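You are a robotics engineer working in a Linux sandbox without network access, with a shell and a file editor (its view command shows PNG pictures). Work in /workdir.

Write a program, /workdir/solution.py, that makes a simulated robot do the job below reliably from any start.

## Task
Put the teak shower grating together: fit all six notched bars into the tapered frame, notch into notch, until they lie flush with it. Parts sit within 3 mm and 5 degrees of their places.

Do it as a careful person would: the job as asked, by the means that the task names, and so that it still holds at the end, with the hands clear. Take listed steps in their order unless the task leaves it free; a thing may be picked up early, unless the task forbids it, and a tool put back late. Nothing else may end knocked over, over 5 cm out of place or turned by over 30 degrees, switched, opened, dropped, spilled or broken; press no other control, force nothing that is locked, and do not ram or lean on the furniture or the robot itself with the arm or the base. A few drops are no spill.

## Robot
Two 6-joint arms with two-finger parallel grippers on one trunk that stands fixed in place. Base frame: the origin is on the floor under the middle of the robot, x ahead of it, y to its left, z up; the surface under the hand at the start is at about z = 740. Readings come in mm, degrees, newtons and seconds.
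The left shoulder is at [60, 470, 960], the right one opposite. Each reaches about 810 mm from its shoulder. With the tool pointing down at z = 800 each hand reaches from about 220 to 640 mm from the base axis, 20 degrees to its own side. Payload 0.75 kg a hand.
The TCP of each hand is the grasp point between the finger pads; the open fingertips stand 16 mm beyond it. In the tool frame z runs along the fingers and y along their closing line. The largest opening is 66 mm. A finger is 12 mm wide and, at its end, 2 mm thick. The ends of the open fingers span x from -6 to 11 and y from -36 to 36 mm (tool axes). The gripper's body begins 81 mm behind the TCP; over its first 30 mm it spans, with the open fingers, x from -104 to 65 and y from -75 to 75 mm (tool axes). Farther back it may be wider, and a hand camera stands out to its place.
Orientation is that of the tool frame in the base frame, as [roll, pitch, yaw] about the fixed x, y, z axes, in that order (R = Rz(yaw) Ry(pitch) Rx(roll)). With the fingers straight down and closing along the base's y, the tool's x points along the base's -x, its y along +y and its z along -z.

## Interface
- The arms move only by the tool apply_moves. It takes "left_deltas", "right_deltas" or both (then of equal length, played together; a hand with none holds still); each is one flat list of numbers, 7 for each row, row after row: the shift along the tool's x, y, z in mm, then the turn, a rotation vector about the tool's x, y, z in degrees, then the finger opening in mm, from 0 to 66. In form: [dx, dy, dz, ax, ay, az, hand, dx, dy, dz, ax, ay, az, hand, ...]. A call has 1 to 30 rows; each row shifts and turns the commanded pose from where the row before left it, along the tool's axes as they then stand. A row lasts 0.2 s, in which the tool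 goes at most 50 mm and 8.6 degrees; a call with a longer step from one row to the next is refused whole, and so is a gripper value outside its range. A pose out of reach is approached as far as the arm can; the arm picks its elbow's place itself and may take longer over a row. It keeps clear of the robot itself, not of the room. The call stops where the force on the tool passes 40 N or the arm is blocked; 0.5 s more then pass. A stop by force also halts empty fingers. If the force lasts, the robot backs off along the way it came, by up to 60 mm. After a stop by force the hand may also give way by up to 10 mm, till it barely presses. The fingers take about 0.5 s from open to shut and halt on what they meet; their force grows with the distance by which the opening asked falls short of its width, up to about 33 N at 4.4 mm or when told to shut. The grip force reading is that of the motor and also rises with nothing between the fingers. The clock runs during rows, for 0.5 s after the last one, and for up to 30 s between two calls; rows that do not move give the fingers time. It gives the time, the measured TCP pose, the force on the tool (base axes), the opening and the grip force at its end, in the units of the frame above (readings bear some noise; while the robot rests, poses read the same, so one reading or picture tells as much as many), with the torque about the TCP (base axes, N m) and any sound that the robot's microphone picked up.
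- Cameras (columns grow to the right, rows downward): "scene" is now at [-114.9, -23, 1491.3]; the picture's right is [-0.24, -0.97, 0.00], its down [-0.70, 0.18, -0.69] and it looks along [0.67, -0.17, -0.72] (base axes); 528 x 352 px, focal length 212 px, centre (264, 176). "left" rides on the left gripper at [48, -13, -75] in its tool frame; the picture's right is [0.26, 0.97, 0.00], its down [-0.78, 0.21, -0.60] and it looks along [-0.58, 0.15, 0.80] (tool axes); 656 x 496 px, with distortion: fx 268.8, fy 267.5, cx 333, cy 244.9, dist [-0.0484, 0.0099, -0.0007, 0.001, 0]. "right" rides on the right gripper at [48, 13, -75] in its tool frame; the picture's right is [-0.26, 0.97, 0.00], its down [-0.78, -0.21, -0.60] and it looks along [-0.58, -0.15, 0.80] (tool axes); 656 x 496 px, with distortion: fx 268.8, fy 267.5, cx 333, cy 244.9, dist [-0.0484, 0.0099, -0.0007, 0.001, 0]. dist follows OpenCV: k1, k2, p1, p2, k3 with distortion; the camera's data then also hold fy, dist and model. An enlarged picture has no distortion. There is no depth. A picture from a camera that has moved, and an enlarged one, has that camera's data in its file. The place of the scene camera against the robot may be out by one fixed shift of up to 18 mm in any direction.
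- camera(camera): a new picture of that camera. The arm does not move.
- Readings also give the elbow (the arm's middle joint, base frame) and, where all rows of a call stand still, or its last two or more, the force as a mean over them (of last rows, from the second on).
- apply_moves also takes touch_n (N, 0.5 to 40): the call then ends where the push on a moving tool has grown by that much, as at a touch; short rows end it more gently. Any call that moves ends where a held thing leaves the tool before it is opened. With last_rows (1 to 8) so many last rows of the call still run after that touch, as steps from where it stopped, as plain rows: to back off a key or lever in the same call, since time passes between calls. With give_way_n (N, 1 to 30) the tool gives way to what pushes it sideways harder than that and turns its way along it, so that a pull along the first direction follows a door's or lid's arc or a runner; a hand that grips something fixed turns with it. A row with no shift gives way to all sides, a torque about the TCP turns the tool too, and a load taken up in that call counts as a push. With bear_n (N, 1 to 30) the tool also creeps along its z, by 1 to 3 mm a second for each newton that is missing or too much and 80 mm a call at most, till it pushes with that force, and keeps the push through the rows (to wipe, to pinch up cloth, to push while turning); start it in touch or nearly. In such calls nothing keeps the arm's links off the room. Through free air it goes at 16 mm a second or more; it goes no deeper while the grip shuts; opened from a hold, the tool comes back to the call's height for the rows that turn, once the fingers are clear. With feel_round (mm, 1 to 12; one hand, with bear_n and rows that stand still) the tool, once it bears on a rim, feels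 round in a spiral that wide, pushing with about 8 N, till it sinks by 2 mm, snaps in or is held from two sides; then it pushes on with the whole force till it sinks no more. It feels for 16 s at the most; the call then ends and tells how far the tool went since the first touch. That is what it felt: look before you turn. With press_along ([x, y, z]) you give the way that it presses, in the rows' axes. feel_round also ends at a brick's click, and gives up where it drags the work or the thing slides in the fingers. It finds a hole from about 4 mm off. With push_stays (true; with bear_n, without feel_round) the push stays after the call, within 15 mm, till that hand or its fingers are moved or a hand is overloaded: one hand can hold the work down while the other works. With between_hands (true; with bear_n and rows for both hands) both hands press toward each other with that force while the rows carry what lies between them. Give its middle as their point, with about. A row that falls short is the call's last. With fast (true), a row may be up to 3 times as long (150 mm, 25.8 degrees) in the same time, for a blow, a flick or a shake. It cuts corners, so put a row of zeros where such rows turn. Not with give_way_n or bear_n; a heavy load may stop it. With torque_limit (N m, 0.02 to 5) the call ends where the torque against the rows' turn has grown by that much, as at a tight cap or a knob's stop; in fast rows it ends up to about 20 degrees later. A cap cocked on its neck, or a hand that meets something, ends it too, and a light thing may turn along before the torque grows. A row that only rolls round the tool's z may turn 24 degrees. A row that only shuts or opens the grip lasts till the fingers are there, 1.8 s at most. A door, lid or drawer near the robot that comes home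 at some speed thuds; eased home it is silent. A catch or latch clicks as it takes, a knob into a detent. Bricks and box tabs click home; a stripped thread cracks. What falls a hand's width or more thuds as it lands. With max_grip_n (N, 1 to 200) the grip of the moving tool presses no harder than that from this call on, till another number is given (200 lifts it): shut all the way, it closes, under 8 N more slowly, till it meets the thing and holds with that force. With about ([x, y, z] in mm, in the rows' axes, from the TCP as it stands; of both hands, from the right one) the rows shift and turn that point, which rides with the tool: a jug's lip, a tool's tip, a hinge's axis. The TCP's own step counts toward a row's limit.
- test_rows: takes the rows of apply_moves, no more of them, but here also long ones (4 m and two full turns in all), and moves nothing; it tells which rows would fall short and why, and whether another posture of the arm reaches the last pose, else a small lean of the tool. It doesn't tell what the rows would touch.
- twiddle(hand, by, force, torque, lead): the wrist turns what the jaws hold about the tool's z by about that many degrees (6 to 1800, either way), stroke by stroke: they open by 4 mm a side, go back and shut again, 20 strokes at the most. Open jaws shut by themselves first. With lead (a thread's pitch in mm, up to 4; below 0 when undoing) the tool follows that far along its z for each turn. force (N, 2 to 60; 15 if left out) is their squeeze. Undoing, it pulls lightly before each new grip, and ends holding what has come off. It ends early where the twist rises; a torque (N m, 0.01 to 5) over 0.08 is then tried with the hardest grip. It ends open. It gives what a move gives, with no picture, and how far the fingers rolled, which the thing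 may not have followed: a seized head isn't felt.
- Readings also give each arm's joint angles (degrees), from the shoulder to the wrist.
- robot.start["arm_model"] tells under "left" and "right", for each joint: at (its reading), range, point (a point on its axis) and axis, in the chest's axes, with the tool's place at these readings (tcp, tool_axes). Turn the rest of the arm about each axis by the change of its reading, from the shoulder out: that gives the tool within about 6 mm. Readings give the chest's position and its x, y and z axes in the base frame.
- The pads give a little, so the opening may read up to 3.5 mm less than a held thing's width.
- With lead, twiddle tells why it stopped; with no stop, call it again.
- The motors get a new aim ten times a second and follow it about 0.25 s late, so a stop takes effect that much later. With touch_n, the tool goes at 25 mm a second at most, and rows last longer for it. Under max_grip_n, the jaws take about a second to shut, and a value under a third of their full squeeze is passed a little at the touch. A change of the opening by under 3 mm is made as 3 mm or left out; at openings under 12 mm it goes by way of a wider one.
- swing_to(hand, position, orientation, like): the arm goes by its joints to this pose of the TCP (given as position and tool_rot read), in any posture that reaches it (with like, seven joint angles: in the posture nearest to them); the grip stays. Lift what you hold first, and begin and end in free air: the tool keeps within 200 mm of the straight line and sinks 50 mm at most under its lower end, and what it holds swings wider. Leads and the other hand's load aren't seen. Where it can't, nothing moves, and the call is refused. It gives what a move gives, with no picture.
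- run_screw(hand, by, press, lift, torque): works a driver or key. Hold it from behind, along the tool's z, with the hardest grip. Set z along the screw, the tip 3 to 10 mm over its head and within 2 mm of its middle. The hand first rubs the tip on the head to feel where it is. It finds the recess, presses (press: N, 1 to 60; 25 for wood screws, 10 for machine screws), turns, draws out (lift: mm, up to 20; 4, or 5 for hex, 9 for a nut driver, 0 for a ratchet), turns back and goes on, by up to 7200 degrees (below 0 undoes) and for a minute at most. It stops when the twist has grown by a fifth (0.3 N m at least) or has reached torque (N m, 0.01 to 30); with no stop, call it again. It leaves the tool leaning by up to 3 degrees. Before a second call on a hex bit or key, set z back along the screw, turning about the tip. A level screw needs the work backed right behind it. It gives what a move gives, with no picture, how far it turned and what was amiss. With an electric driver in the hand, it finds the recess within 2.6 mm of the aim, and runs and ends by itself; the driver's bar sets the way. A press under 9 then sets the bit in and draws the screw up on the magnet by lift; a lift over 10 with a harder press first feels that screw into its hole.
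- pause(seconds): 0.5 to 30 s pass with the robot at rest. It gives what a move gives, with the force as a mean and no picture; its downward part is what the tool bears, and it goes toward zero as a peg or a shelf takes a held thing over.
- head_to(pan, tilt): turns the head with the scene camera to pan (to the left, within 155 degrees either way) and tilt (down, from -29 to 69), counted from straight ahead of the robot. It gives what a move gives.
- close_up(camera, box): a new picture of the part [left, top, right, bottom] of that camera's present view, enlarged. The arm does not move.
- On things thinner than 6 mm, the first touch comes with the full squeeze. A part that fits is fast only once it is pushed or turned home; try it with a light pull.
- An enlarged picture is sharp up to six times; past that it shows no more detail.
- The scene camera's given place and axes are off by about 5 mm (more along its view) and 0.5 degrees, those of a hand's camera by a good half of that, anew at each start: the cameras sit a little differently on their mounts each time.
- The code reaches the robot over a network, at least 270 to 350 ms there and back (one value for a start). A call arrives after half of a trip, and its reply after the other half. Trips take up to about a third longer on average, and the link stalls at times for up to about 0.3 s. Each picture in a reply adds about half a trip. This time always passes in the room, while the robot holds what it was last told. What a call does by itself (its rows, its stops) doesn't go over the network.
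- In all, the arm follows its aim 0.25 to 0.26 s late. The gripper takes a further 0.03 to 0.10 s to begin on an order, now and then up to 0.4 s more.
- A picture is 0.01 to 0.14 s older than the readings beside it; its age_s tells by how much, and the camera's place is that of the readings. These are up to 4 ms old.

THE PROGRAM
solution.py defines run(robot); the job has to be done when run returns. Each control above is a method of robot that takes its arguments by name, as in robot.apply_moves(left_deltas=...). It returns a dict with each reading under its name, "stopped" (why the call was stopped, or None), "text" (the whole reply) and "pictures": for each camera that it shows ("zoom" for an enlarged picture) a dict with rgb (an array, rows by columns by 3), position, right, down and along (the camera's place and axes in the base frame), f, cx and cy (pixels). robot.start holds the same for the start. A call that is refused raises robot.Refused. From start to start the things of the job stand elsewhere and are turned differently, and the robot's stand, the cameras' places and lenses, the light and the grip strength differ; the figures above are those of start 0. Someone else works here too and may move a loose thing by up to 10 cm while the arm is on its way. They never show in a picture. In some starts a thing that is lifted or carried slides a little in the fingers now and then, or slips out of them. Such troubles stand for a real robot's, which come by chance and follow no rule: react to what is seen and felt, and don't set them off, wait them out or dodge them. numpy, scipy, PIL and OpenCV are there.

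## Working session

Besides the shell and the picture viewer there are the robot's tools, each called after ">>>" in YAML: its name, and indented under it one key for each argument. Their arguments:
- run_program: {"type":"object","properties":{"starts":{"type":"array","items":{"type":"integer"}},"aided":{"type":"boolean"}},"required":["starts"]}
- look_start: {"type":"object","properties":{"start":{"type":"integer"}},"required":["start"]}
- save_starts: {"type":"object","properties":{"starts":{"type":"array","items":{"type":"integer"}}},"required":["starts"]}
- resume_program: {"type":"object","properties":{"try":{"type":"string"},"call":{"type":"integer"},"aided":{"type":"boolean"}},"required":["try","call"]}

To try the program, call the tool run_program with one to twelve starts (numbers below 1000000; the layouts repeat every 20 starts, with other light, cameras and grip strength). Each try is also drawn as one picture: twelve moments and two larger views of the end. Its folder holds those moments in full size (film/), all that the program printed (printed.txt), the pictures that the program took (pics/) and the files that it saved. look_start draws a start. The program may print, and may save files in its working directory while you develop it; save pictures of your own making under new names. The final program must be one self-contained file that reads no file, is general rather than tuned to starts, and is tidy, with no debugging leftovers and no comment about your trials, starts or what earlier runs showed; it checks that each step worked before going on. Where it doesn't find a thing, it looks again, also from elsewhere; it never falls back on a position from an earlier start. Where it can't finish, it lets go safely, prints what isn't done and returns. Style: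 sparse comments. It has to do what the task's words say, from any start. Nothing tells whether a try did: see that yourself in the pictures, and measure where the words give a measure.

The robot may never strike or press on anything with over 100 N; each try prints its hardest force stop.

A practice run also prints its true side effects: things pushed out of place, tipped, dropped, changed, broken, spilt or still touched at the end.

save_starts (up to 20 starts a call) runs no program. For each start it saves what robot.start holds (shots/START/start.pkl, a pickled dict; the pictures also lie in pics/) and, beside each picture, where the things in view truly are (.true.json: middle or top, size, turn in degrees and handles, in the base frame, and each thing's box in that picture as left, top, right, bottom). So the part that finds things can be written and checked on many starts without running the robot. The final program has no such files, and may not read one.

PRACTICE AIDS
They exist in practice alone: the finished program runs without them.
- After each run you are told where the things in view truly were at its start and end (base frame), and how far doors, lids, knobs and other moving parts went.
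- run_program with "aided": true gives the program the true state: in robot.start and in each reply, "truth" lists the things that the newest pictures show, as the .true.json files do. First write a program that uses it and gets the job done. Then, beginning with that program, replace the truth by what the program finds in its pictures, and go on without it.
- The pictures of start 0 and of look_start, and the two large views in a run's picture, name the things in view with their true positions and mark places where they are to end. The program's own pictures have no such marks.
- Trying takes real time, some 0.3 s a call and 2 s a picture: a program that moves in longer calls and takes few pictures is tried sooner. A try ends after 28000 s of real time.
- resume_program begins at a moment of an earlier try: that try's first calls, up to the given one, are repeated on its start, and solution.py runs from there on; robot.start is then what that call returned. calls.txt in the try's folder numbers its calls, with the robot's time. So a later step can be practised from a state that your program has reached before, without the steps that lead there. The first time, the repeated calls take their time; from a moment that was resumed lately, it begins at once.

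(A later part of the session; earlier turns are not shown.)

>>> run_program:
  starts: [0,1,2,3,4,5,6,7,8,9]

```text
start 0: the program ran to its end; ended at 395 s after 228 calls; force stops 0; side effects: none; picture: runs/010_start0/film.png
truly, at the start (base frame, mm): notched teak bearer middle [495.0, 85.0, 763.0], turned -90.0 degrees; notched teak bearer middle [505.0, -530.0, 763.0], turned -90.0 degrees; notched teak bearer middle [515.0, -35.0, 763.0], turned -90.0 degrees; long teak cross slat middle [505.0, -590.0, 763.0], turned 0.0 degrees; medium teak cross slat middle [505.0, 25.0, 763.0], turned 180.0 degrees; short teak cross slat middle [505.0, -470.0, 763.0], turned 180.0 degrees; teak grating frame middle [505.0, -250.0, 765.0], turned -90.0 degrees; grating work board middle [505.0, -250.0, 750.0], turned -90.0 degrees
truly, at the end (base frame, mm): notched teak bearer middle [504.0, -200.0, 767.0], turned 90.0 degrees; notched teak bearer middle [504.0, -300.0, 767.0], turned -90.0 degrees; notched teak bearer middle [504.0, -250.0, 767.0], turned -90.0 degrees; long teak cross slat middle [454.0, -250.0, 767.0], turned -90.0 degrees; medium teak cross slat middle [504.0, -250.0, 767.0], turned -90.0 degrees; short teak cross slat middle [554.0, -249.0, 767.0], turned -90.0 degrees
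1] 0.5 0 144
   in hand [25.86 -0.11 -8.95] [-0.28 -0.29 -0.07] 32
   touch [-4.15 -2.83 21.32] [ 0.13  3.31 -0.24] [ 1.1 -1.4 10.4]
   sweep x [ 3.68 -5.02 21.22] [-0.18  2.73  0.25] [-4.  -1.6  1.3]
   half [ 2.8  -5.03 20.38] [-0.7 -0.7  0.4] [-6.4 -2.  10.3]
   shake x [ 1.11 -4.54 14.69] [-0.88 -0.19  0.8 ] [-0.9  0.6  2.8]
   sweep y [0.75 0.83 8.71] [-1.11 -0.2   0.9 ] [-1.6 -3.7  2.2]
   down [ 0.11 -0.55 -1.35] [-0.91 -0.3   0.7 ] [2.  1.7 8.9]
   home [ 0.3  -0.63 -1.56] [-0.7 -0.3  0.7] [ 1.6  1.9 18.2]
   relax [ 0.25 -0.63 -1.36] [-0.7 -0.3  0.6] [-1.4  0.5  8. ]
   seen [-0.18 -0.37  0.08] [-0.05 -0.41  0.14] 0.95 0.6
   seat long slat [-0.39 -0.11  0.03] [ 0.17 -0.11  0.09] 0.95 0.6
survey [('bea', [-0.2, -0.0, -0.0], 0), ('bea', [-0.1, -49.8, -0.1], 0), ('bea', [-0.2, 50.0, -0.0], 0), ('lon', [-50.1, -0.0, -0.0], 40), ('med', [0.6, 273.8, -4.1], 28), ('sho', [50.0, -0.0, -0.0], 47)]
relay left medium slat [  0.58 273.8   -4.1 ] 4.1 31 174
survey [('bea', [-0.2, -0.0, -0.0], 0), ('bea', [-0.1, -49.8, -0.0], 0), ('bea', [-0.2, 50.0, -0.0], 0), ('lon', [-50.1, -0.1, -0.0], 47), ('med', [-145.0, 239.5, -4.0], 40), ('sho', [50.0, -0.0, 0.0], 58)]
direct medium slat [-145.02  239.49   -4.01] 0.5 10 192
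   in hand [-24.25  -0.13  -5.24] [-0.43 -0.12 -0.71] 49
   touch [-4.36 -9.2  21.54] [-1.17  2.81  0.76] [-0.2 -0.1 12.1]
   sweep x [  2.97 -10.17  18.79] [-1.46  2.92  0.55] [-8.2 -2.7  0.9]
   half [ 1.91 -9.06 13.36] [-1.27 -0.31  0.54] [-0.8 -1.3  6.3]
   sweep y [-0.07  0.63  9.4 ] [-1.1  -0.23  0.54] [-2.3 -2.9  0.6]
   down [ 0.14 -1.05 -0.1 ] [-0.88 -0.52  0.94] [ 2.5  1.8 10.3]
   home [ 0.24 -1.15 -0.46] [-0.79 -0.72  0.94] [ 4.2  3.8 17.4]
   relax [ 0.03 -1.13 -0.09] [-0.68 -0.63  0.94] [1.3 2.8 5.7]
   seen [-0.07 -0.55 -0.08] [-0.03 -0.81  0.05] 0.91 0.6
   seat medium slat [-0.11 -0.55 -0.15] [ 0.04 -1.13  0.03] 0.94 0.7
survey [('bea', [-0.2, -0.0, 0.0], 0), ('bea', [-0.1, -49.9, -0.0], 0), ('bea', [-0.2, 50.0, -0.0], 0), ('lon', [-50.2, -0.0, -0.0], 44), ('med', [-0.0, -0.0, -0.0], 63), ('sho', [50.0, -0.0, -0.0], 77)]
   seat bearer [-0.45 -0.19 -0.07] [-0.07  0.2   0.04] 0.94 0.6
   seat bearer [-0.25 -0.19 -0.16] [-0.16  0.12 -0.01] 0.84 0.5
   seat bearer [-0.88 -0.26 -0.01] [-0.04  0.16  0.05] 0.93 1.0
   seat long slat [-0.08  0.07 -0.05] [ 0.08 -1.26  0.02] 0.94 0.3
   seat medium slat [-0.15 -0.77 -0.07] [ 0.01 -0.4   0.  ] 0.94 0.8
   seat short slat [-0.07 -0.27 -0.21] [ 0.07 -0.94  0.01] 0.94 0.5
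True
calls 228 cpu 16

start 1: the program ran to its end; ended at 448 s after 246 calls; force stops 0; side effects: none; picture: runs/010_start1/film.png
truly, at the start (base frame, mm): notched teak bearer middle [475.0, 181.0, 763.0], turned 97.0 degrees; notched teak bearer middle [405.0, -430.0, 763.0], turned -90.0 degrees; notched teak bearer middle [415.0, 65.0, 763.0], turned -90.0 degrees; long teak cross slat middle [405.0, -490.0, 763.0], turned 0.0 degrees; medium teak cross slat middle [405.0, 125.0, 763.0], turned 180.0 degrees; short teak cross slat middle [405.0, -370.0, 763.0], turned 180.0 degrees; teak grating frame middle [405.0, -150.0, 765.0], turned -90.0 degrees; grating work board middle [405.0, -150.0, 750.0], turned -90.0 degrees
truly, at the end (base frame, mm): notched teak bearer middle [404.0, -150.0, 767.0], turned -90.0 degrees; notched teak bearer middle [404.0, -200.0, 767.0], turned -90.0 degrees; notched teak bearer middle [405.0, -100.0, 767.0], turned 90.0 degrees; long teak cross slat middle [355.0, -150.0, 767.0], turned -90.0 degrees; medium teak cross slat middle [404.0, -149.0, 767.0], turned -90.0 degrees; short teak cross slat middle [455.0, -150.0, 767.0], turned -90.0 degrees
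lat [   2.77 -339.84   -4.18] 0.9 0 163
   in hand [24.56  0.02 -7.63] [ 0.05 -0.25  0.13] 53
   touch [-8.04 -3.17 21.61] [ 0.48  4.19 -0.96] [-0.5 -1.5  8.8]
   sweep x [ 2.58 -3.38 20.25] [-0.17  2.79  0.5 ] [-6.7 -1.2  4.4]
   half [ 1.81 -6.04 13.61] [-1.19 -0.7   0.24] [-8.7 -2.9 22.5]
   sweep y [2.61 0.47 8.28] [-1.37 -0.9   0.45] [-5.6 -6.3  0.9]
   down [1.15 0.11 3.08] [-0.96 -0.99  1.27] [-4.8 -0.7 17.4]
   shake [ 1.65 -1.27 -0.98] [-1.06 -0.78  0.68] [ 2.1  3.5 -2.4]
   home [ 1.48 -1.44 -1.2 ] [-0.94 -1.07  0.59] [ 3.9  6.7 -0.2]
   relax [ 1.62 -1.44 -0.45] [-0.84 -1.17  0.49] [ 0.9  3.7 -3. ]
   seen [ 0.14 -0.57  1.91] [ 0.01 -0.92  0.01] 0.91 2.2
   seat long slat [-0.04 -0.6   0.27] [ 0.3  -0.32  0.13] 0.95 1.0
survey [('bea', [-0.1, 49.8, -0.0], 0), ('bea', [-0.2, -50.0, -0.1], 0), ('bea', [-0.1, 0.0, -0.1], 0), ('lon', [-49.9, -0.0, 0.0], 58), ('med', [-1.6, 274.7, -4.1], 40), ('sho', [50.0, -0.1, 0.0], 52)]
relay left medium slat [ -1.57 274.73  -4.11] 1.5 0 194
survey [('bea', [-0.1, 49.8, -0.0], 0), ('bea', [-0.2, -50.0, -0.1], 0), ('bea', [-0.1, 0.0, -0.1], 0), ('lon', [-49.9, -0.1, 0.0], 58), ('med', [-145.0, 240.4, -4.0], 48), ('sho', [50.0, -0.2, 0.0], 56)]
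direct medium slat [-144.96  240.38   -4.02] 0.7 6 211
   in hand [23.76  0.02 -6.46] [ 11.02   0.08 179.05] 58
   touch [-9.32 -1.4  18.02] [ 1.1   4.49 -0.38] [0.3 1.  1.4]
   sweep x [ 1.13 -2.28 20.22] [-0.47  2.71  1.1 ] [-7.4  4.3  0.7]
   half [ 0.06 -2.62 11.06] [-0.63 -0.56  0.36] [0.9 6.8 2.9]
   sweep y [ 0.57 -1.01  6.89] [-1.43 -0.27  0.69] [-5.6 -5.9  2.4]
   down [-0.77 -0.42  0.66] [0.75 0.77 0.17] [ 1.4 -4.9 14.3]
   home [-0.64 -0.5   0.34] [0.96 0.57 0.05] [ 2.3 -3.5 17. ]
   relax [-0.85 -0.31  0.47] [1.06 0.67 0.06] [ 0.4 -3.8  5.1]
   seen [-0.2  -0.43  0.1 ] [0.06 0.36 0.02] 0.95 0.5
   seat medium slat [-0.31 -0.41  0.01] [ 0.09 -0.44  0.03] 0.96 0.6
survey [('bea', [-0.1, 49.8, -0.0], 0), ('bea', [-0.1, -50.0, -0.1], 0), ('bea', [-0.1, 0.0, -0.1], 0), ('lon', [-49.9, -0.2, -0.0], 73), ('med', [-0.1, -0.0, -0.0], 75), ('sho', [50.0, -0.2, -0.0], 83)]
   seat bearer [-0.2   0.03 -0.12] [0.09 0.2  0.02] 0.88 0.5
   seat bearer [0.01 0.24 0.12] [-0.4   0.2  -0.08] 0.88 0.6
   seat bearer [-0.18  0.16  0.26] [0.09 0.23 0.01] 0.92 0.7
   seat long slat [ 0.22 -0.46 -0.09] [-0.01 -1.01 -0.13] 0.91 0.7
   seat medium slat [-0.11 -0.19 -0.28] [ 0.09 -0.43 -0.02] 0.95 0.5
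   seat short slat [ 0.21 -0.7  -0.03] [ 0.02 -0.82 -0.16] 0.9 0.8
True
calls 246 cpu 19

start 2: the program ran to its end; ended at 584 s after 315 calls; force stops 0; side effects: none; picture: runs/010_start2/film.png
truly, at the start (base frame, mm): notched teak bearer middle [455.0, 177.0, 763.0], turned -83.0 degrees; notched teak bearer middle [334.0, -420.0, 763.0], turned 83.0 degrees; notched teak bearer middle [415.0, 65.0, 763.0], turned -90.0 degrees; long teak cross slat middle [405.0, -490.0, 763.0], turned 0.0 degrees; medium teak cross slat middle [405.0, 125.0, 763.0], turned 180.0 degrees; short teak cross slat middle [405.0, -370.0, 763.0], turned 180.0 degrees; teak grating frame middle [405.0, -150.0, 765.0], turned -90.0 degrees; grating work board middle [405.0, -150.0, 750.0], turned -90.0 degrees
truly, at the end (base frame, mm): notched teak bearer middle [405.0, -150.0, 767.0], turned 90.0 degrees; notched teak bearer middle [405.0, -200.0, 767.0], turned 90.0 degrees; notched teak bearer middle [405.0, -99.0, 767.0], turned 90.0 degrees; long teak cross slat middle [355.0, -150.0, 767.0], turned -90.0 degrees; medium teak cross slat middle [405.0, -149.0, 767.0], turned -90.0 degrees; short teak cross slat middle [455.0, -150.0, 767.0], turned -90.0 degrees
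  -2.21] [-1.3 -8.9  4.7]
   down [-0.46 -1.26 -1.62] [-1.13 -1.06  0.79] [-2.8  6.8  5.2]
   home [-0.45 -1.58 -2.32] [-1.13 -1.26  0.9 ] [-0.7  8.4 15.5]
   relax [-0.69 -1.46 -2.38] [-1.23 -1.17  1.  ] [-2.9  6.2  2.5]
   seen [-0.03 -0.88 -0.59] [ 0.09 -1.24  0.16] 0.88 1.2
   seat long slat [-0.15 -0.78 -0.17] [0.02 0.09 0.04] 0.95 0.8
survey [('bea', [-0.2, 49.7, 0.0], 0), ('bea', [0.1, 0.1, -0.1], 0), ('bea', [-0.2, -50.1, -0.1], 0), ('lon', [-50.1, -0.0, -0.0], 82), ('med', [1.6, 275.3, -4.1], 27), ('sho', [49.9, -0.3, -0.0], 64)]
relay left medium slat [  1.61 275.34  -4.11] 1.5 0 248
survey [('bea', [-0.2, 49.7, -0.0], 0), ('bea', [0.1, 0.1, -0.1], 0), ('bea', [-0.2, -50.1, -0.1], 0), ('lon', [-50.1, -0.1, -0.0], 85), ('med', [-146.3, 240.2, -4.0], 37), ('sho', [49.9, -0.3, -0.0], 68)]
direct medium slat [-146.27  240.18   -4.02] 0.6 6 267
Again: the medium slat was not gripped 275
survey [('bea', [-0.2, 49.7, -0.0], 0), ('bea', [0.1, 0.1, -0.1], 0), ('bea', [-0.2, -50.1, -0.1], 0), ('lon', [-50.1, -0.1, -0.0], 85), ('med', [-147.1, 238.8, -4.0], 6), ('sho', [49.9, -0.3, -0.0], 76)]
direct medium slat [-147.13  238.8    -4.01] 0.6 6 279
   in hand [23.64  0.19 -9.19] [ 10.4   -0.1  179.13] 13
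   touch [-9.91  1.19 22.9 ] [ 1.97  5.08 -2.5 ] [ 1.3 -1.5  8.8]
   sweep x [ 2.1  -5.83 20.12] [-1.47  2.22  1.98] [-10.9   0.6   3.8]
   half [ 0.44 -5.59 17.91] [-1.31 -1.15  1.82] [-9.7 -0.8 17.2]
   shake x [ 0.45 -7.07 15.12] [-1.32 -0.76  1.64] [-14.1  -2.5  13.7]
   sweep y [ 0.69 -0.68  8.33] [-2.21 -1.13  2.03] [-4.4 -2.6  0.8]
   down [0.29 0.36 0.95] [ 1.54  1.47 -1.21] [ 4.3 -3.6  7.8]
   home [ 0.32 -0.07  0.29] [ 1.63  1.36 -1.23] [ 6.4 -2.5 15.1]
   relax [0.22 0.03 0.19] [ 1.63  1.36 -1.23] [ 1.6 -5.1  7.6]
   seen [-0.15 -0.62  0.51] [ 0.07  1.19 -0.12] 0.95 1.0
   seat medium slat [-0.34 -0.69 -0.11] [ 0.12 -0.29 -0.08] 0.97 0.9
survey [('bea', [-0.2, 49.7, 0.0], 0), ('bea', [0.1, 0.1, -0.1], 0), ('bea', [-0.2, -50.1, -0.1], 0), ('lon', [-50.0, -0.2, -0.1], 103), ('med', [-0.1, -0.0, -0.0], 29), ('sho', [49.9, -0.3, -0.0], 99)]
   seat bearer [-0.35 -0.04  0.17] [ 0.12  0.29 -0.06] 0.92 0.8
   seat bearer [ 0.03  0.08 -0.17] [-0.7   0.19 -0.04] 0.92 0.5
   seat bearer [ 0.01  0.1  -0.31] [-0.24  0.2  -0.13] 0.89 0.7
   seat long slat [ 0.28 -0.54 -0.19] [ 0.16 -0.58 -0.09] 0.95 0.7
   seat medium slat [-0.14 -0.49 -0.29] [ 0.18 -0.05 -0.01] 0.97 0.8
   seat short slat [ 0.29 -0.89 -0.12] [ 0.06 -0.45 -0.18] 0.92 1.1
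True
calls 315 cpu 24

start 3: the program ran to its end; ended at 411 s after 238 calls; force stops 0; side effects: none; picture: runs/010_start3/film.png
truly, at the start (base frame, mm): notched teak bearer middle [395.0, 135.0, 763.0], turned -90.0 degrees; notched teak bearer middle [405.0, -480.0, 763.0], turned -90.0 degrees; notched teak bearer middle [415.0, 15.0, 763.0], turned -90.0 degrees; long teak cross slat middle [405.0, -540.0, 763.0], turned 0.0 degrees; medium teak cross slat middle [405.0, 75.0, 763.0], turned 180.0 degrees; short teak cross slat middle [405.0, -420.0, 763.0], turned 180.0 degrees; teak grating frame middle [405.0, -200.0, 765.0], turned -90.0 degrees; grating work board middle [405.0, -200.0, 750.0], turned -90.0 degrees
truly, at the end (base frame, mm): notched teak bearer middle [404.0, -149.0, 767.0], turned -90.0 degrees; notched teak bearer middle [404.0, -249.0, 767.0], turned -90.0 degrees; notched teak bearer middle [404.0, -199.0, 767.0], turned -90.0 degrees; long teak cross slat middle [354.0, -199.0, 767.0], turned -90.0 degrees; medium teak cross slat middle [404.0, -199.0, 767.0], turned -90.0 degrees; short teak cross slat middle [454.0, -199.0, 767.0], turned -90.0 degrees
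-4.1], 34), ('sho', [50.0, 0.0, 0.0], 52)]
direct long slat [   1.23 -339.72   -4.04] 0.7 0 160
   in hand [26.21 -0.13 -9.3 ] [-0.09 -0.33  0.08] 35
   touch [-6.39 -4.61 21.64] [ 0.01  3.94 -0.49] [-0.6 -0.1 14.4]
   sweep x [ 2.98 -5.69 21.37] [-0.36  2.89  0.34] [-8.4 -2.7  3.7]
   half [ 0.61 -6.53 12.28] [-0.9  -0.2   0.94] [-7.4 -1.9 20.6]
   sweep y [0.7  0.21 7.9 ] [-1.16 -0.35  0.74] [-1.7 -2.   0.9]
   down [-0.33 -0.79 -1.3 ] [-0.44 -0.18  0.78] [2.8 3.1 3.5]
   home [-0.63 -0.93 -2.35] [-0.24 -0.38  0.67] [3.4 6.1 5.8]
   relax [-0.81 -1.1  -2.4 ] [-0.44 -0.18  0.57] [ 0.8  2.6 -1.2]
   seen [-0.1  -0.75  0.45] [-0.27 -0.22 -0.08] 0.95 1.2
   seat long slat [-0.34 -0.49 -0.09] [0.17 0.02 0.05] 0.96 0.7
survey [('bea', [-0.2, -0.4, 0.0], 0), ('bea', [-0.2, -50.0, -0.1], 0), ('bea', [-0.1, 49.7, 0.0], 0), ('lon', [-50.1, -0.0, -0.0], 44), ('med', [1.0, 274.0, -4.1], 31), ('sho', [50.0, -0.1, 0.0], 73)]
relay left medium slat [  1.   274.03  -4.08] 0.6 6 188
survey [('bea', [-0.2, -0.4, -0.0], 0), ('bea', [-0.2, -50.0, -0.1], 0), ('bea', [-0.1, 49.7, 0.0], 0), ('lon', [-50.1, -0.1, -0.0], 47), ('med', [-41.7, 216.8, -4.0], 33), ('sho', [50.1, -0.1, 0.0], 81)]
direct medium slat [-41.68 216.85  -4.01] 0.5 6 204
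   in hand [ 23.1    0.26 -12.74] [ 11.63   0.06 179.06] 42
   touch [-8.94 -4.55 23.1 ] [ 0.6   3.87 -0.72] [-1.3 -2.4 10.3]
   sweep x [ 1.26 -7.74 20.06] [-0.88  3.    0.58] [-8.9 -1.4  2.4]
   half [-0.18 -7.7  10.72] [-1.1  0.1  0.8] [-3.2 -2.7 20.1]
   sweep y [-0.27  1.22  8.79] [-1.16  0.03  1.2 ] [-2.8 -4.4  0.9]
   down [-0.84  0.53  0.57] [ 0.92  0.08 -0.48] [ 5.5 -0.7 10.3]
   home [-0.72  0.39  0.62] [ 1.02 -0.02 -0.5 ] [ 5.9 -0.5 19.2]
   relax [-0.83  0.64  0.46] [ 0.92  0.17 -0.47] [ 2.6 -0.6  5.4]
   seen [-0.44 -0.49  0.21] [-0.01 -0.1  -0.  ] 0.95 0.7
   seat medium slat [-0.5  -0.58  0.01] [ 0.14 -0.41  0.02] 0.95 0.8
survey [('bea', [-0.2, -0.4, 0.0], 0), ('bea', [-0.1, -50.1, -0.1], 0), ('bea', [-0.1, 49.8, 0.1], 0), ('lon', [-50.1, -0.1, -0.0], 59), ('med', [-0.1, 0.0, -0.0], 61), ('sho', [50.1, -0.2, 0.0], 105)]
   seat bearer [-0.06  0.06 -0.01] [0.38 0.13 0.01] 0.91 0.3
   seat bearer [-0.01  0.08 -0.17] [-0.31  0.14 -0.08] 0.88 0.4
   seat bearer [-0.46 -0.08 -0.04] [0.14 0.15 0.02] 0.92 0.6
   seat long slat [ 0.27 -0.22 -0.18] [ 0.2  -1.18  0.03] 0.98 0.7
   seat medium slat [-0.13 -0.24 -0.44] [ 0.21 -0.48  0.01] 0.96 0.8
   seat short slat [ 0.28 -0.66 -0.08] [ 0.05 -0.93 -0.06] 0.91 0.8
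True
calls 238 cpu 16

start 4: the program ran to its end; ended at 1179 s after 616 calls; force stops 2, the hardest at 40 N; side effects: none; picture: runs/010_start4/film.png
truly, at the start (base frame, mm): notched teak bearer middle [395.0, 185.0, 763.0], turned -90.0 degrees; notched teak bearer middle [405.0, -430.0, 763.0], turned -90.0 degrees; notched teak bearer middle [415.0, 65.0, 763.0], turned -90.0 degrees; long teak cross slat middle [415.0, -505.0, 763.0], turned 175.0 degrees; medium teak cross slat middle [405.0, 125.0, 763.0], turned 180.0 degrees; short teak cross slat middle [405.0, -370.0, 763.0], turned 180.0 degrees; teak grating frame middle [405.0, -150.0, 765.0], turned -90.0 degrees; grating work board middle [405.0, -150.0, 750.0], turned -90.0 degrees
truly, at the end (base frame, mm): notched teak bearer middle [408.0, -148.0, 767.0], turned 90.0 degrees; notched teak bearer middle [408.0, -199.0, 767.0], turned -90.0 degrees; notched teak bearer middle [408.0, -99.0, 767.0], turned 90.0 degrees; long teak cross slat middle [358.0, -149.0, 767.0], turned -90.0 degrees; medium teak cross slat middle [298.0, -410.0, 763.0], turned 105.0 degrees; short teak cross slat middle [458.0, -148.0, 767.0], turned -90.0 degrees
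, [-0.2, 49.8, 0.0], 0), ('bea', [-0.0, -50.0, -0.1], 0), ('bea', [-0.1, -0.0, -0.0], 0), ('lon', [-49.9, 0.0, -0.0], 140), ('med', [9.2, -227.2, -4.0], 3), ('sho', [50.0, -0.0, -0.1], 222)]
direct medium slat [   9.17 -227.17   -3.98] 0.4 0 551
   in hand [25.3  -0.16 -8.14] [-0.14 -0.19 -0.39] 4
   touch [-9.64 -2.36 22.38] [ 0.97  4.36 -0.7 ] [ 1.  -1.1 10.1]
   sweep x [ 1.32 -6.02 19.14] [-0.58  3.08  0.55] [-8.7 -0.9  3.2]
   half [ 1.28 -7.73 16.63] [-1.64 -1.37  1.27] [-4.   2.5  6.7]
   shake x [ 1.33 -7.63 16.44] [-1.83 -1.36  1.57] [-11.   -4.9  15.2]
   sweep y [ 1.64 -6.54 16.19] [-2.34 -1.32  1.38] [-16.6 -15.6  23.1]
   down [ 1.69 -4.94 11.94] [-1.64 -1.57  1.87] [-10.7  -8.4  27.3]
   shake [ 1.53 -4.04 11.38] [-1.36 -1.69  1.56] [-6.  -3.6 14.9]
   home [ 1.38 -4.04 11.46] [-1.17 -1.9   1.46] [-3.1 -0.4 15.2]
   relax [ 0.51 -6.7  11.43] [-2.82 -2.71  2.11] [ 0.1  5.2 -1.9]
   seen [ 0.05 -7.87 16.24] [-3.08 -2.31  0.72] 0.75 23.0
   in hand [ 23.52  -0.34 -13.45] [ 0.93 -0.77  0.61] 2
   touch [ 7.9  -1.31 21.22] [-1.94 -4.42  1.34] [-2.9  1.6 15. ]
   sweep x [-0.39 -3.23 20.77] [-2.04 -4.32  1.34] [ 3.3  2.1 -0.1]
   half [-6.37  1.2  11.56] [ 0.21  1.78 -0.93] [ -7.4 -13.8  16.2]
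   sweep y [-6.22  0.22 11.92] [ 0.99  1.42 -0.93] [1.8 5.6 3.4]
   down [-3.3   3.    7.47] [ 1.07  1.11 -1.44] [-10.6  -8.8  20.6]
   shake [-2.34  3.18  7.04] [ 1.22  0.5  -1.05] [-9.6 -8.1 18.3]
   home [-2.15  3.29  6.95] [ 1.25  0.9  -0.94] [-7.7 -6.9 22.4]
   relax [-2.46  3.21  7.81] [ 2.04  1.84 -1.8 ] [-0.4 -4.8 -3.2]
   seen [-1.79 -0.11 10.92] [-0.2   2.25 -1.1 ] 0.72 11.9
   in hand [ 20.6   -0.25 -17.06] [ 1.26 -2.84  0.25] 5
   touch [-7.35 -0.06 18.35] [ 0.9   4.29 -0.77] [-2.6 -1.8  0.1]
   sweep x [ 1.66 -0.56 19.95] [ 0.41  3.33 -0.24] [-8.1  2.1  1.3]
   half [-0.41 -1.64  9.26] [-0.98 -0.79  1.14] [-5.2  4.9 14.3]
   sweep y [-0.2  -1.09  8.85] [-1.96 -0.33  1.07] [-12.7  -8.8   8.8]
   down [ 0.68 -0.5   6.93] [ 0.79  0.4  -0.5 ] [-3.6 -8.5 21.6]
   shake [0.31 0.63 6.04] [ 0.58  0.21 -0.41] [-0.3 -1.4  6.2]
   home [0.27 0.49 6.11] [ 0.76 -0.1  -0.43] [ 1.9  0.2 11.1]
   relax [0.   0.82 6.97] [ 1.84  0.91 -1.06] [ 2.1 -1.7 -1.9]
   seen [ 0.29  0.15 10.2 ] [-0.27  1.15 -0.39] 0.78 10.7
   in hand [ 19.64  -0.14 -21.02] [ 1.57 -4.66 -0.24] 4
Again: the medium slat is not in the hand as it should be 610
Again: the medium slat is not in the hand as it should be
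   lost at [-112.62 -263.48   45.15] 105.0321151220642
False
calls 616 cpu 75

start 5: the program ran to its end; ended at 359 s after 209 calls; force stops 0; side effects: none; picture: runs/010_start5/film.png
truly, at the start (base frame, mm): notched teak bearer middle [421.0, 166.0, 763.0], turned -80.0 degrees; notched teak bearer middle [405.0, -480.0, 763.0], turned -90.0 degrees; notched teak bearer middle [415.0, 15.0, 763.0], turned -90.0 degrees; long teak cross slat middle [405.0, -540.0, 763.0], turned 0.0 degrees; medium teak cross slat middle [356.0, 81.0, 763.0], turned -168.0 degrees; short teak cross slat middle [405.0, -420.0, 763.0], turned 180.0 degrees; teak grating frame middle [405.0, -200.0, 765.0], turned -90.0 degrees; grating work board middle [405.0, -200.0, 750.0], turned -90.0 degrees
truly, at the end (base frame, mm): notched teak bearer middle [404.0, -150.0, 767.0], turned -90.0 degrees; notched teak bearer middle [404.0, -200.0, 767.0], turned -90.0 degrees; notched teak bearer middle [404.0, -250.0, 767.0], turned -90.0 degrees; long teak cross slat middle [354.0, -200.0, 767.0], turned -90.0 degrees; medium teak cross slat middle [404.0, -200.0, 767.0], turned -90.0 degrees; short teak cross slat middle [454.0, -200.0, 767.0], turned -90.0 degrees
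 0.01 -0.83 -0.01] 0.82 0.5
   seat short slat [-0.09 -0.89 -0.13] [ 0.15 -0.88 -0.02] 0.93 1.0
survey [('bea', [-0.3, -49.8, -0.1], 0), ('bea', [-0.1, 49.8, -0.0], 0), ('bea', [-0.3, -0.3, 0.0], 0), ('lon', [-0.0, -339.7, -4.1], 15), ('med', [-50.1, 279.7, -4.1], 24), ('sho', [50.0, 0.0, 0.0], 49)]
direct long slat [  -0.01 -339.66   -4.13] 0.7 0 142
   in hand [26.86 -0.06 -8.68] [-0.18 -0.05 -0.34] 21
   touch [-6.05 -4.31 21.99] [ 0.12  3.62 -1.02] [-0.3 -1.1 11.1]
   sweep x [ 3.97 -6.36 22.04] [-0.33  2.63  0.63] [-6.8 -1.5  3.7]
   half [ 1.53 -6.47 13.21] [-1.11 -0.28  0.73] [-5.8 -1.5 19.2]
   sweep y [1.52 0.62 8.95] [-1.11 -0.53  0.83] [-3.6 -4.7  1.2]
   down [ 0.29 -0.67 -0.44] [-0.68 -0.83  1.25] [0.6 2.7 2.7]
   home [ 0.07 -0.99 -2.18] [-0.6  -0.75  1.23] [4.4 3.6 9.5]
   relax [-0.35 -1.47 -2.29] [-0.6  -0.56  1.32] [0.9 3.3 1.8]
   seen [-0.02 -0.82 -0.22] [ 0.01 -0.15  0.2 ] 0.88 0.9
   seat long slat [-0.44 -0.69 -0.01] [0.22 0.49 0.15] 0.92 1.1
survey [('bea', [-0.3, -49.8, -0.0], 0), ('bea', [-0.1, 49.7, 0.0], 0), ('bea', [-0.2, -0.3, 0.0], 0), ('lon', [-50.1, -0.0, -0.0], 24), ('med', [-49.2, 280.7, -4.1], 24), ('sho', [50.0, -0.1, 0.0], 65)]
direct medium slat [-49.16 280.74  -4.07] 5.8 4 171
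   in hand [23.2  -0.1  -6.83] [ -0.17 -13.88  -0.6 ] 33
   touch [-5.76 -0.99 21.42] [ 0.94  4.01 -0.72] [-2.7 -2.3  0.2]
   sweep x [ 1.21 -8.51 17.06] [-1.22  2.54  1.11] [-5.8 -0.3  1.9]
   half [-0.08 -9.62  9.86] [-1.18 -0.47  1.46] [-2.  -3.9 18.8]
   sweep y [-0.47  0.19  7.75] [-1.14 -0.46  0.75] [-1.3 -1.9  2.2]
   down [-0.38  0.89 -0.41] [ 0.92  0.44 -1.03] [ 5.6 -2.7  8.7]
   home [-0.41  0.83 -0.6 ] [ 1.1   0.32 -0.86] [ 6.4  0.  14.7]
   relax [-0.54  0.95 -0.76] [ 1.01  0.33 -0.86] [ 3.1 -0.7  4.8]
   seen [-0.07 -0.49 -0.39] [ 0.29  0.35 -0.26] 0.93 1.2
   seat medium slat [-0.05 -0.94 -0.33] [ 0.11 -0.16 -0.18] 0.9 1.1
survey [('bea', [-0.3, -49.8, -0.0], 0), ('bea', [-0.1, 49.8, -0.0], 0), ('bea', [-0.2, -0.3, 0.0], 0), ('lon', [-50.2, -0.0, -0.0], 28), ('med', [-0.0, 0.0, -0.0], 47), ('sho', [49.9, -0.2, -0.0], 85)]
   seat bearer [-0.47 -0.39 -0.  ] [-0.61  0.15 -0.09] 0.9 0.8
   seat bearer [-0.71 -0.09 -0.02] [ 0.29  0.27 -0.04] 0.91 0.9
   seat bearer [-0.29  0.02 -0.1 ] [-0.13  0.16 -0.03] 0.9 0.5
   seat long slat [-0.01 -0.53 -0.21] [ 0.07 -1.19 -0.14] 0.94 0.7
   seat medium slat [-0.05 -0.74 -0.18] [ 0.18 -0.69 -0.05] 0.89 0.9
   seat short slat [-0.14 -0.79 -0.12] [ 0.13 -0.88 -0.08] 0.88 0.9
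True
calls 209 cpu 14

start 6: the program ran to its end; ended at 200 s after 112 calls; force stops 0; side effects: none; picture: runs/010_start6/film.png
truly, at the start (base frame, mm): notched teak bearer middle [445.0, 185.0, 763.0], turned -90.0 degrees; notched teak bearer middle [455.0, -430.0, 763.0], turned -90.0 degrees; notched teak bearer middle [465.0, 65.0, 763.0], turned -90.0 degrees; long teak cross slat middle [455.0, -490.0, 763.0], turned 0.0 degrees; medium teak cross slat middle [455.0, 125.0, 763.0], turned 180.0 degrees; short teak cross slat middle [409.0, -358.0, 763.0], turned 175.0 degrees; teak grating frame middle [455.0, -150.0, 765.0], turned -90.0 degrees; grating work board middle [455.0, -150.0, 750.0], turned -90.0 degrees
truly, at the end (base frame, mm): notched teak bearer middle [401.0, 160.0, 781.0], turned 90.0 degrees; notched teak bearer middle [454.0, -199.0, 767.0], turned -90.0 degrees; notched teak bearer middle [454.0, -149.0, 767.0], turned 90.0 degrees; long teak cross slat middle [455.0, -490.0, 763.0], turned 0.0 degrees; medium teak cross slat middle [455.0, 125.0, 763.0], turned 180.0 degrees; short teak cross slat middle [409.0, -358.0, 763.0], turned 175.0 degrees
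0), ('bea', False, 0), ('lon', [2.6, -339.9, -4.2], 37), ('med', [-0.2, 273.8, -4.2], 4), ('sho', [-43.9, -208.5, -4.1], 2)]
Again: the bearer was not found 102
survey [('bea', [-0.1, -0.1, -0.0], 0), ('bea', [-0.1, -50.1, -0.1], 0), ('bea', False, 0), ('lon', [2.5, -339.9, -4.2], 41), ('med', [-0.3, 273.8, -4.2], 9), ('sho', [-43.8, -208.6, -4.1], 5)]
Again: the bearer was not found 103
survey [('bea', [-0.2, -0.1, -0.0], 0), ('bea', [-0.1, -50.1, -0.1], 0), ('bea', False, 0), ('lon', [2.6, -339.9, -4.2], 45), ('med', [-0.3, 273.8, -4.2], 11), ('sho', [-43.8, -208.6, -4.1], 6)]
Again: the bearer was not found 104
survey [('bea', [-0.2, -0.2, -0.0], 0), ('bea', [-0.1, -50.1, -0.1], 0), ('bea', False, 0), ('lon', [2.6, -339.9, -4.2], 49), ('med', [-0.3, 273.9, -4.2], 13), ('sho', [-43.8, -208.5, -4.1], 9)]
Again: the bearer was not found 105
survey [('bea', [-0.2, -0.2, -0.0], 0), ('bea', [-0.1, -50.1, -0.1], 0), ('bea', False, 0), ('lon', [2.6, -339.9, -4.2], 53), ('med', [-0.3, 273.9, -4.2], 17), ('sho', [-43.8, -208.6, -4.1], 12)]
Again: the bearer was not found 106
survey [('bea', [-0.2, -0.2, -0.1], 0), ('bea', [-0.1, -50.1, -0.1], 0), ('bea', False, 0), ('lon', [2.6, -339.9, -4.2], 57), ('med', [-0.4, 273.9, -4.2], 23), ('sho', [-43.8, -208.6, -4.1], 16)]
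Again: the bearer was not found 107
survey [('bea', [-0.2, -0.2, -0.1], 0), ('bea', [-0.1, -50.1, -0.1], 0), ('bea', False, 0), ('lon', [2.7, -339.9, -4.2], 61), ('med', [-0.4, 273.9, -4.2], 27), ('sho', [-43.8, -208.6, -4.1], 21)]
Again: the bearer was not found 108
survey [('bea', [-0.2, -0.2, -0.1], 0), ('bea', [-0.1, -50.1, -0.1], 0), ('bea', False, 0), ('lon', [2.7, -339.9, -4.2], 64), ('med', [-0.4, 273.9, -4.2], 35), ('sho', [-43.7, -208.6, -4.1], 24)]
Again: the bearer was not found 109
survey [('bea', [-0.2, -0.2, -0.1], 0), ('bea', [-0.1, -50.1, -0.1], 0), ('bea', False, 0), ('lon', [2.7, -339.9, -4.2], 68), ('med', [-0.4, 273.9, -4.3], 42), ('sho', [-43.7, -208.6, -4.1], 27)]
Again: the bearer was not found 110
survey [('bea', [-0.2, -0.2, -0.1], 0), ('bea', [-0.1, -50.1, -0.1], 0), ('bea', False, 0), ('lon', [2.7, -339.9, -4.2], 73), ('med', [-0.4, 273.9, -4.3], 48), ('sho', [-43.7, -208.6, -4.1], 30)]
Again: the bearer was not found 111
survey [('bea', [-0.2, -0.2, -0.1], 0), ('bea', [-0.1, -50.1, -0.1], 0), ('bea', False, 0), ('lon', [2.8, -339.9, -4.2], 78), ('med', [-0.4, 273.9, -4.3], 54), ('sho', [-43.7, -208.6, -4.1], 34)]
Again: the bearer was not found 112
False
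calls 112 cpu 22

start 7: the program ran to its end; ended at 479 s after 262 calls; force stops 0; side effects: none; picture: runs/010_start7/film.png
truly, at the start (base frame, mm): notched teak bearer middle [395.0, 235.0, 763.0], turned -90.0 degrees; notched teak bearer middle [405.0, -380.0, 763.0], turned -90.0 degrees; notched teak bearer middle [415.0, 115.0, 763.0], turned -90.0 degrees; long teak cross slat middle [405.0, -440.0, 763.0], turned 0.0 degrees; medium teak cross slat middle [405.0, 175.0, 763.0], turned 180.0 degrees; short teak cross slat middle [405.0, -320.0, 763.0], turned 180.0 degrees; teak grating frame middle [405.0, -100.0, 765.0], turned -90.0 degrees; grating work board middle [405.0, -100.0, 750.0], turned -90.0 degrees
truly, at the end (base frame, mm): notched teak bearer middle [404.0, -100.0, 767.0], turned 90.0 degrees; notched teak bearer middle [404.0, -150.0, 767.0], turned -90.0 degrees; notched teak bearer middle [405.0, -50.0, 767.0], turned 90.0 degrees; long teak cross slat middle [355.0, -100.0, 767.0], turned -90.0 degrees; medium teak cross slat middle [404.0, -100.0, 767.0], turned -90.0 degrees; short teak cross slat middle [455.0, -100.0, 767.0], turned -90.0 degrees
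2]
   sweep y [-3.29 -1.61  8.95] [0.27 0.01 0.38] [ 1.4 10.6 -3.6]
   down [-2.6  -1.53 -0.58] [-1.28 -1.1   0.43] [-10.4  -3.2  10.5]
   home [-2.57 -1.34 -0.94] [-1.38 -1.2   0.54] [-10.9  -3.2  16.1]
   relax [-2.38 -1.25 -0.95] [-1.38 -1.3   0.54] [-11.6  -3.1   8.1]
   seen [ 0.17 -0.53  0.76] [-0.52 -1.46  0.1 ] 0.86 1.8
   seat long slat [ 0.22 -0.12  0.02] [ 0.06 -0.46  0.05] 0.93 0.3
survey [('bea', [-0.1, -49.9, -0.1], 0), ('bea', [-0.1, 49.8, -0.0], 0), ('bea', [-0.1, -0.1, -0.0], 0), ('lon', [-49.9, -0.0, 0.0], 51), ('med', [0.5, 275.5, -4.1], 42), ('sho', [49.7, -0.3, -0.1], 67)]
relay left medium slat [  0.49 275.54  -4.08] 3.2 0 203
survey [('bea', [-0.1, -49.9, -0.1], 0), ('bea', [-0.1, 49.8, -0.0], 0), ('bea', [-0.1, -0.1, -0.0], 0), ('lon', [-49.9, -0.1, 0.0], 57), ('med', [-145.5, 193.8, -4.0], 50), ('sho', [49.8, -0.3, -0.1], 72)]
direct medium slat [-145.45  193.84   -4.01] 1.2 6 220
Again: the medium slat is not where it was seen 224
survey [('bea', [-0.1, -49.9, -0.1], 0), ('bea', [-0.1, 49.8, -0.0], 0), ('bea', [-0.1, -0.2, -0.0], 0), ('lon', [-49.8, -0.1, 0.0], 66), ('med', [-152.7, 248.7, -4.0], 6), ('sho', [49.8, -0.3, -0.1], 82)]
direct medium slat [-152.69  248.67   -4.01] 4.1 8 226
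   in hand [23.73  0.16 -9.14] [ 21.61   0.08 178.17] 17
   touch [-7.61  2.63 23.63] [ 1.99  4.54 -1.14] [-3.3 -1.9  4.2]
   sweep x [-2.28  0.2  19.18] [-1.12  1.45  3.37] [-6.5  6.5  0.5]
   half [-0.44 -0.88  7.83] [-0.74 -0.97  0.89] [ 1.9 11.4  2.4]
   sweep y [-0.47 -0.32  4.87] [-1.76 -1.06  1.  ] [-3.5 -2.1  0.6]
   down [-0.74  1.4   1.46] [ 1.39  1.23 -0.6 ] [ 1.6 -6.3 13.9]
   home [-0.7   1.38  1.24] [ 1.59  1.12 -0.63] [ 1.2 -4.7 17.3]
   relax [-0.66  1.39  1.29] [ 1.69  1.21 -0.71] [-1.2 -6.1  7.6]
   seen [-0.18 -0.49  0.06] [ 0.18  0.92 -0.1 ] 0.95 0.6
   seat medium slat [-0.3  -0.82 -0.08] [ 0.13 -0.33 -0.14] 0.96 1.0
survey [('bea', [-0.1, -49.9, -0.1], 0), ('bea', [-0.1, 49.8, 0.0], 0), ('bea', [-0.1, -0.1, 0.0], 0), ('lon', [-49.8, -0.1, -0.0], 88), ('med', [-0.1, -0.0, -0.0], 33), ('sho', [49.8, -0.3, -0.1], 109)]
   seat bearer [-0.11 -0.29 -0.07] [-0.21  0.12 -0.13] 0.91 0.6
   seat bearer [-0.38 -0.05  0.15] [-0.62  0.29 -0.04] 0.91 0.8
   seat bearer [-0.18  0.06  0.1 ] [ 0.06  0.19 -0.06] 0.93 0.5
   seat long slat [ 0.27 -0.58 -0.17] [ 0.1  -0.91 -0.15] 0.96 0.8
   seat medium slat [-0.08 -0.71 -0.25] [ 0.13 -0.25 -0.1 ] 0.95 0.9
   seat short slat [ 0.08 -0.81 -0.05] [ 0.11 -0.87 -0.1 ] 0.91 0.9
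True
calls 262 cpu 19

start 8: the program ran to its end; ended at 399 s after 221 calls; force stops 0; side effects: none; picture: runs/010_start8/film.png
truly, at the start (base frame, mm): notched teak bearer middle [470.0, 146.0, 763.0], turned -69.0 degrees; notched teak bearer middle [405.0, -480.0, 763.0], turned -90.0 degrees; notched teak bearer middle [391.0, 18.0, 763.0], turned -90.0 degrees; long teak cross slat middle [442.0, -579.0, 763.0], turned 0.0 degrees; medium teak cross slat middle [405.0, 75.0, 763.0], turned 180.0 degrees; short teak cross slat middle [405.0, -420.0, 763.0], turned 180.0 degrees; teak grating frame middle [405.0, -200.0, 765.0], turned -90.0 degrees; grating work board middle [405.0, -200.0, 750.0], turned -90.0 degrees
truly, at the end (base frame, mm): notched teak bearer middle [406.0, -150.0, 767.0], turned -90.0 degrees; notched teak bearer middle [406.0, -250.0, 767.0], turned -90.0 degrees; notched teak bearer middle [406.0, -200.0, 767.0], turned -90.0 degrees; long teak cross slat middle [356.0, -200.0, 767.0], turned -90.0 degrees; medium teak cross slat middle [406.0, -200.0, 767.0], turned -90.0 degrees; short teak cross slat middle [456.0, -199.0, 767.0], turned -90.0 degrees
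.9, -0.0, -0.0], 42)]
direct long slat [  37.96 -378.44   -4.03] 0.8 0 139
   in hand [25.24 -0.16 -7.11] [-0.    0.06 -0.1 ] 30
   touch [-6.21 -2.88 21.57] [ 0.32  3.68 -0.45] [ 0.1 -0.2 13. ]
   sweep x [ 3.33 -5.21 19.15] [-0.75  2.87  0.96] [-7.7 -1.1  2. ]
   half [ 2.39 -7.94  9.81] [-1.19 -0.34  0.5 ] [-3.2 -2.5 19.3]
   sweep y [ 2.48 -0.13  8.65] [-1.33 -0.42  0.52] [-4.2 -6.3  2.6]
   down [ 1.15 -1.27 -1.15] [-0.77 -0.92  1.29] [-0.1  2.4 15.7]
   home [ 1.17 -1.26 -1.2 ] [-0.67 -0.93  1.29] [ 1.6  5.  19.7]
   relax [ 1.17 -1.26 -1.1 ] [-0.67 -0.93  1.29] [-3.3  1.2  7.8]
   seen [-0.04 -0.88  0.31] [-0.1  -1.07  0.36] 0.92 1.2
   seat long slat [-0.15 -0.8   0.14] [ 0.06 -0.    0.2 ] 0.94 1.0
survey [('bea', [-0.2, -0.2, -0.0], 0), ('bea', [-0.3, -50.0, -0.1], 0), ('bea', [-0.1, 49.7, -0.0], 0), ('lon', [-50.0, -0.0, -0.0], 45), ('med', [-0.1, 274.0, -4.1], 23), ('sho', [49.9, -0.2, -0.0], 64)]
relay left medium slat [ -0.07 273.95  -4.07] 0.3 6 169
survey [('bea', [-0.2, -0.2, -0.0], 0), ('bea', [-0.3, -50.0, -0.1], 0), ('bea', [-0.1, 49.7, -0.0], 0), ('lon', [-50.0, -0.1, -0.0], 48), ('med', [-41.8, 204.5, -4.0], 25), ('sho', [49.9, -0.2, -0.0], 71)]
direct medium slat [-41.82 204.5   -4.  ] 0.1 5 186
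   in hand [22.74  0.13 -5.22] [  -1.1     0.34 -179.31] 31
   touch [-6.03 -5.29 21.44] [-0.18  3.56  0.56] [ 2.4  0.  15.6]
   sweep x [ 1.9  -6.54 19.52] [-1.18  2.54  0.87] [-11.3  -2.1   5.6]
   half [ 0.65 -5.52 13.52] [-0.9  -0.4   0.28] [-5.9 -1.  19.6]
   sweep y [0.65 0.21 7.45] [-1.56 -0.3   0.4 ] [-5.9 -5.2  2. ]
   down [-0.18 -0.93 -1.86] [-0.58 -0.15  0.37] [ 2.1  1.6 11.9]
   home [-0.07 -0.88 -1.99] [-0.47 -0.05  0.37] [ 1.9  3.2 16.5]
   relax [-0.17 -1.08 -1.9 ] [-0.47 -0.05  0.37] [-1.7  0.9  7.1]
   seen [-0.53 -0.54  0.26] [-0.15 -0.2  -0.04] 0.94 1.0
   seat medium slat [-0.47 -0.83  0.1 ] [-0.02 -0.37 -0.01] 0.94 1.0
survey [('bea', [-0.2, -0.2, -0.0], 0), ('bea', [-0.2, -50.0, -0.1], 0), ('bea', [-0.1, 49.7, 0.0], 0), ('lon', [-50.0, -0.2, -0.0], 55), ('med', [-0.1, -0.0, -0.0], 47), ('sho', [50.0, -0.2, -0.0], 90)]
   seat bearer [-0.05 -0.32  0.11] [0.12 0.16 0.05] 0.9 0.6
   seat bearer [-0.   -0.2   0.11] [-0.23  0.14 -0.02] 0.9 0.4
   seat bearer [-0.54 -0.54  0.01] [0.28 0.23 0.04] 0.93 0.9
   seat long slat [ 0.23 -0.5  -0.06] [ 0.14 -0.81  0.03] 0.96 0.7
   seat medium slat [-0.28 -0.94 -0.1 ] [ 0.08 -0.23  0.04] 0.95 1.0
   seat short slat [ 0.22 -0.61 -0.11] [ 0.04 -0.79 -0.05] 0.93 0.7
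True
calls 221 cpu 15

start 9: the program ran to its end; ended at 480 s after 265 calls; force stops 0; side effects: none; picture: runs/010_start9/film.png
truly, at the start (base frame, mm): notched teak bearer middle [395.0, 185.0, 763.0], turned -90.0 degrees; notched teak bearer middle [405.0, -430.0, 763.0], turned -90.0 degrees; notched teak bearer middle [415.0, 65.0, 763.0], turned -90.0 degrees; long teak cross slat middle [405.0, -490.0, 763.0], turned 0.0 degrees; medium teak cross slat middle [405.0, 125.0, 763.0], turned 180.0 degrees; short teak cross slat middle [405.0, -370.0, 763.0], turned 180.0 degrees; teak grating frame middle [405.0, -150.0, 765.0], turned -90.0 degrees; grating work board middle [405.0, -150.0, 750.0], turned -90.0 degrees
truly, at the end (base frame, mm): notched teak bearer middle [406.0, -150.0, 767.0], turned 90.0 degrees; notched teak bearer middle [406.0, -200.0, 767.0], turned -90.0 degrees; notched teak bearer middle [406.0, -100.0, 767.0], turned 90.0 degrees; long teak cross slat middle [356.0, -150.0, 767.0], turned -90.0 degrees; medium teak cross slat middle [406.0, -150.0, 767.0], turned -90.0 degrees; short teak cross slat middle [456.0, -150.0, 767.0], turned -90.0 degrees
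  0.33] [-1.  -0.3 -1.7]
   seen [ 0.04 -0.78  2.16] [0.37 0.62 0.1 ] 0.95 2.9
   in hand [ 24.76  -0.19 -17.6 ] [0.34 1.61 0.14] 61
   touch [-7.94 -3.75 22.17] [ 0.57  4.12 -0.75] [ 0.5 -1.7 13.7]
   sweep x [ 2.29 -3.22 20.15] [-0.18  2.96  0.36] [-8.3 -2.5  4.9]
   half [ 1.17 -5.98  9.65] [-1.13 -0.71  0.07] [-2.2  0.2 16.6]
   sweep y [2.03 0.69 8.33] [-0.74 -0.08 -0.05] [ -5.4 -12.2   5.8]
   down [ 0.94 -0.44 -0.22] [-0.57 -0.68  0.68] [-1.1  2.9 17.5]
   home [ 0.94 -0.54 -0.12] [-0.57 -0.68  0.68] [ 1.1  3.8 20.5]
   relax [ 0.82 -0.37 -0.15] [-0.47 -0.69  0.77] [-3.   1.1 10.8]
   seen [-0.09 -0.53  0.87] [-0.33 -0.93  0.05] 0.95 1.5
   seat long slat [-0.15 -0.55  0.04] [ 0.12 -0.18  0.11] 0.96 0.7
survey [('bea', [-0.2, -49.9, -0.1], 0), ('bea', [-0.1, 49.8, -0.0], 0), ('bea', [-0.1, -0.2, -0.0], 0), ('lon', [-50.0, -0.0, -0.0], 66), ('med', [0.0, 273.9, -4.1], 56), ('sho', [49.9, -0.3, -0.0], 62)]
relay left medium slat [  0.04 273.86  -4.11] 1.7 0 216
survey [('bea', [-0.2, -49.9, -0.1], 0), ('bea', [-0.1, 49.8, -0.0], 0), ('bea', [-0.1, -0.2, -0.0], 0), ('lon', [-50.1, -0.1, -0.0], 68), ('med', [-144.1, 228.0, -4.0], 63), ('sho', [49.9, -0.3, -0.0], 66)]
direct medium slat [-144.06  227.97   -4.02] 0.5 6 233
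   in hand [25.23  0.27 -8.31] [ 10.51  -0.53 179.12] 69
   touch [-8.69 -0.56 19.7 ] [ 0.92  4.17 -0.39] [-2.4 -1.8  0.5]
   sweep x [ 0.4  -6.16 17.11] [-1.12  2.9   0.74] [-8.4 -0.5  0.9]
   half [-0.76 -8.   11.63] [-1.03 -0.28  0.63] [-3.5 -0.8  5.8]
   sweep y [-0.72 -0.19  6.52] [-1.31 -0.14  0.96] [-5.9 -6.   2.6]
   down [-0.85 -0.71  1.48] [0.65 0.8  0.01] [-0.3 -3.9 14.9]
   home [-0.81 -0.73  1.44] [0.74 0.79 0.  ] [ 2.  -1.4 15.8]
   relax [-0.81 -0.53  1.24] [0.74 0.8  0.  ] [-2.7 -4.8 11.5]
   seen [-0.34 -0.33  0.16] [-0.08  0.34 -0.1 ] 0.92 0.7
   seat medium slat [-0.4  -0.36  0.17] [-0.04 -0.24 -0.1 ] 0.95 0.7
survey [('bea', [-0.2, -49.9, -0.1], 0), ('bea', [-0.1, 49.8, 0.0], 0), ('bea', [-0.1, -0.2, -0.0], 0), ('lon', [-50.0, -0.2, -0.0], 80), ('med', [-0.0, -0.0, -0.0], 85), ('sho', [49.9, -0.3, -0.0], 91)]
   seat bearer [-0.02  0.2  -0.03] [-0.26  0.18 -0.03] 0.89 0.4
   seat bearer [-0.53  0.02  0.03] [-0.15  0.24  0.07] 0.89 0.7
   seat bearer [-0.1   0.15  0.02] [0.24 0.23 0.09] 0.92 0.5
   seat long slat [ 0.19 -0.55 -0.04] [-0.   -1.09 -0.06] 0.92 0.6
   seat medium slat [-0.13 -0.22 -0.07] [ 0.02 -0.29 -0.09] 0.93 0.4
   seat short slat [ 0.15 -0.71  0.04] [-0.07 -0.89 -0.13] 0.93 0.8
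True
calls 265 cpu 19
```

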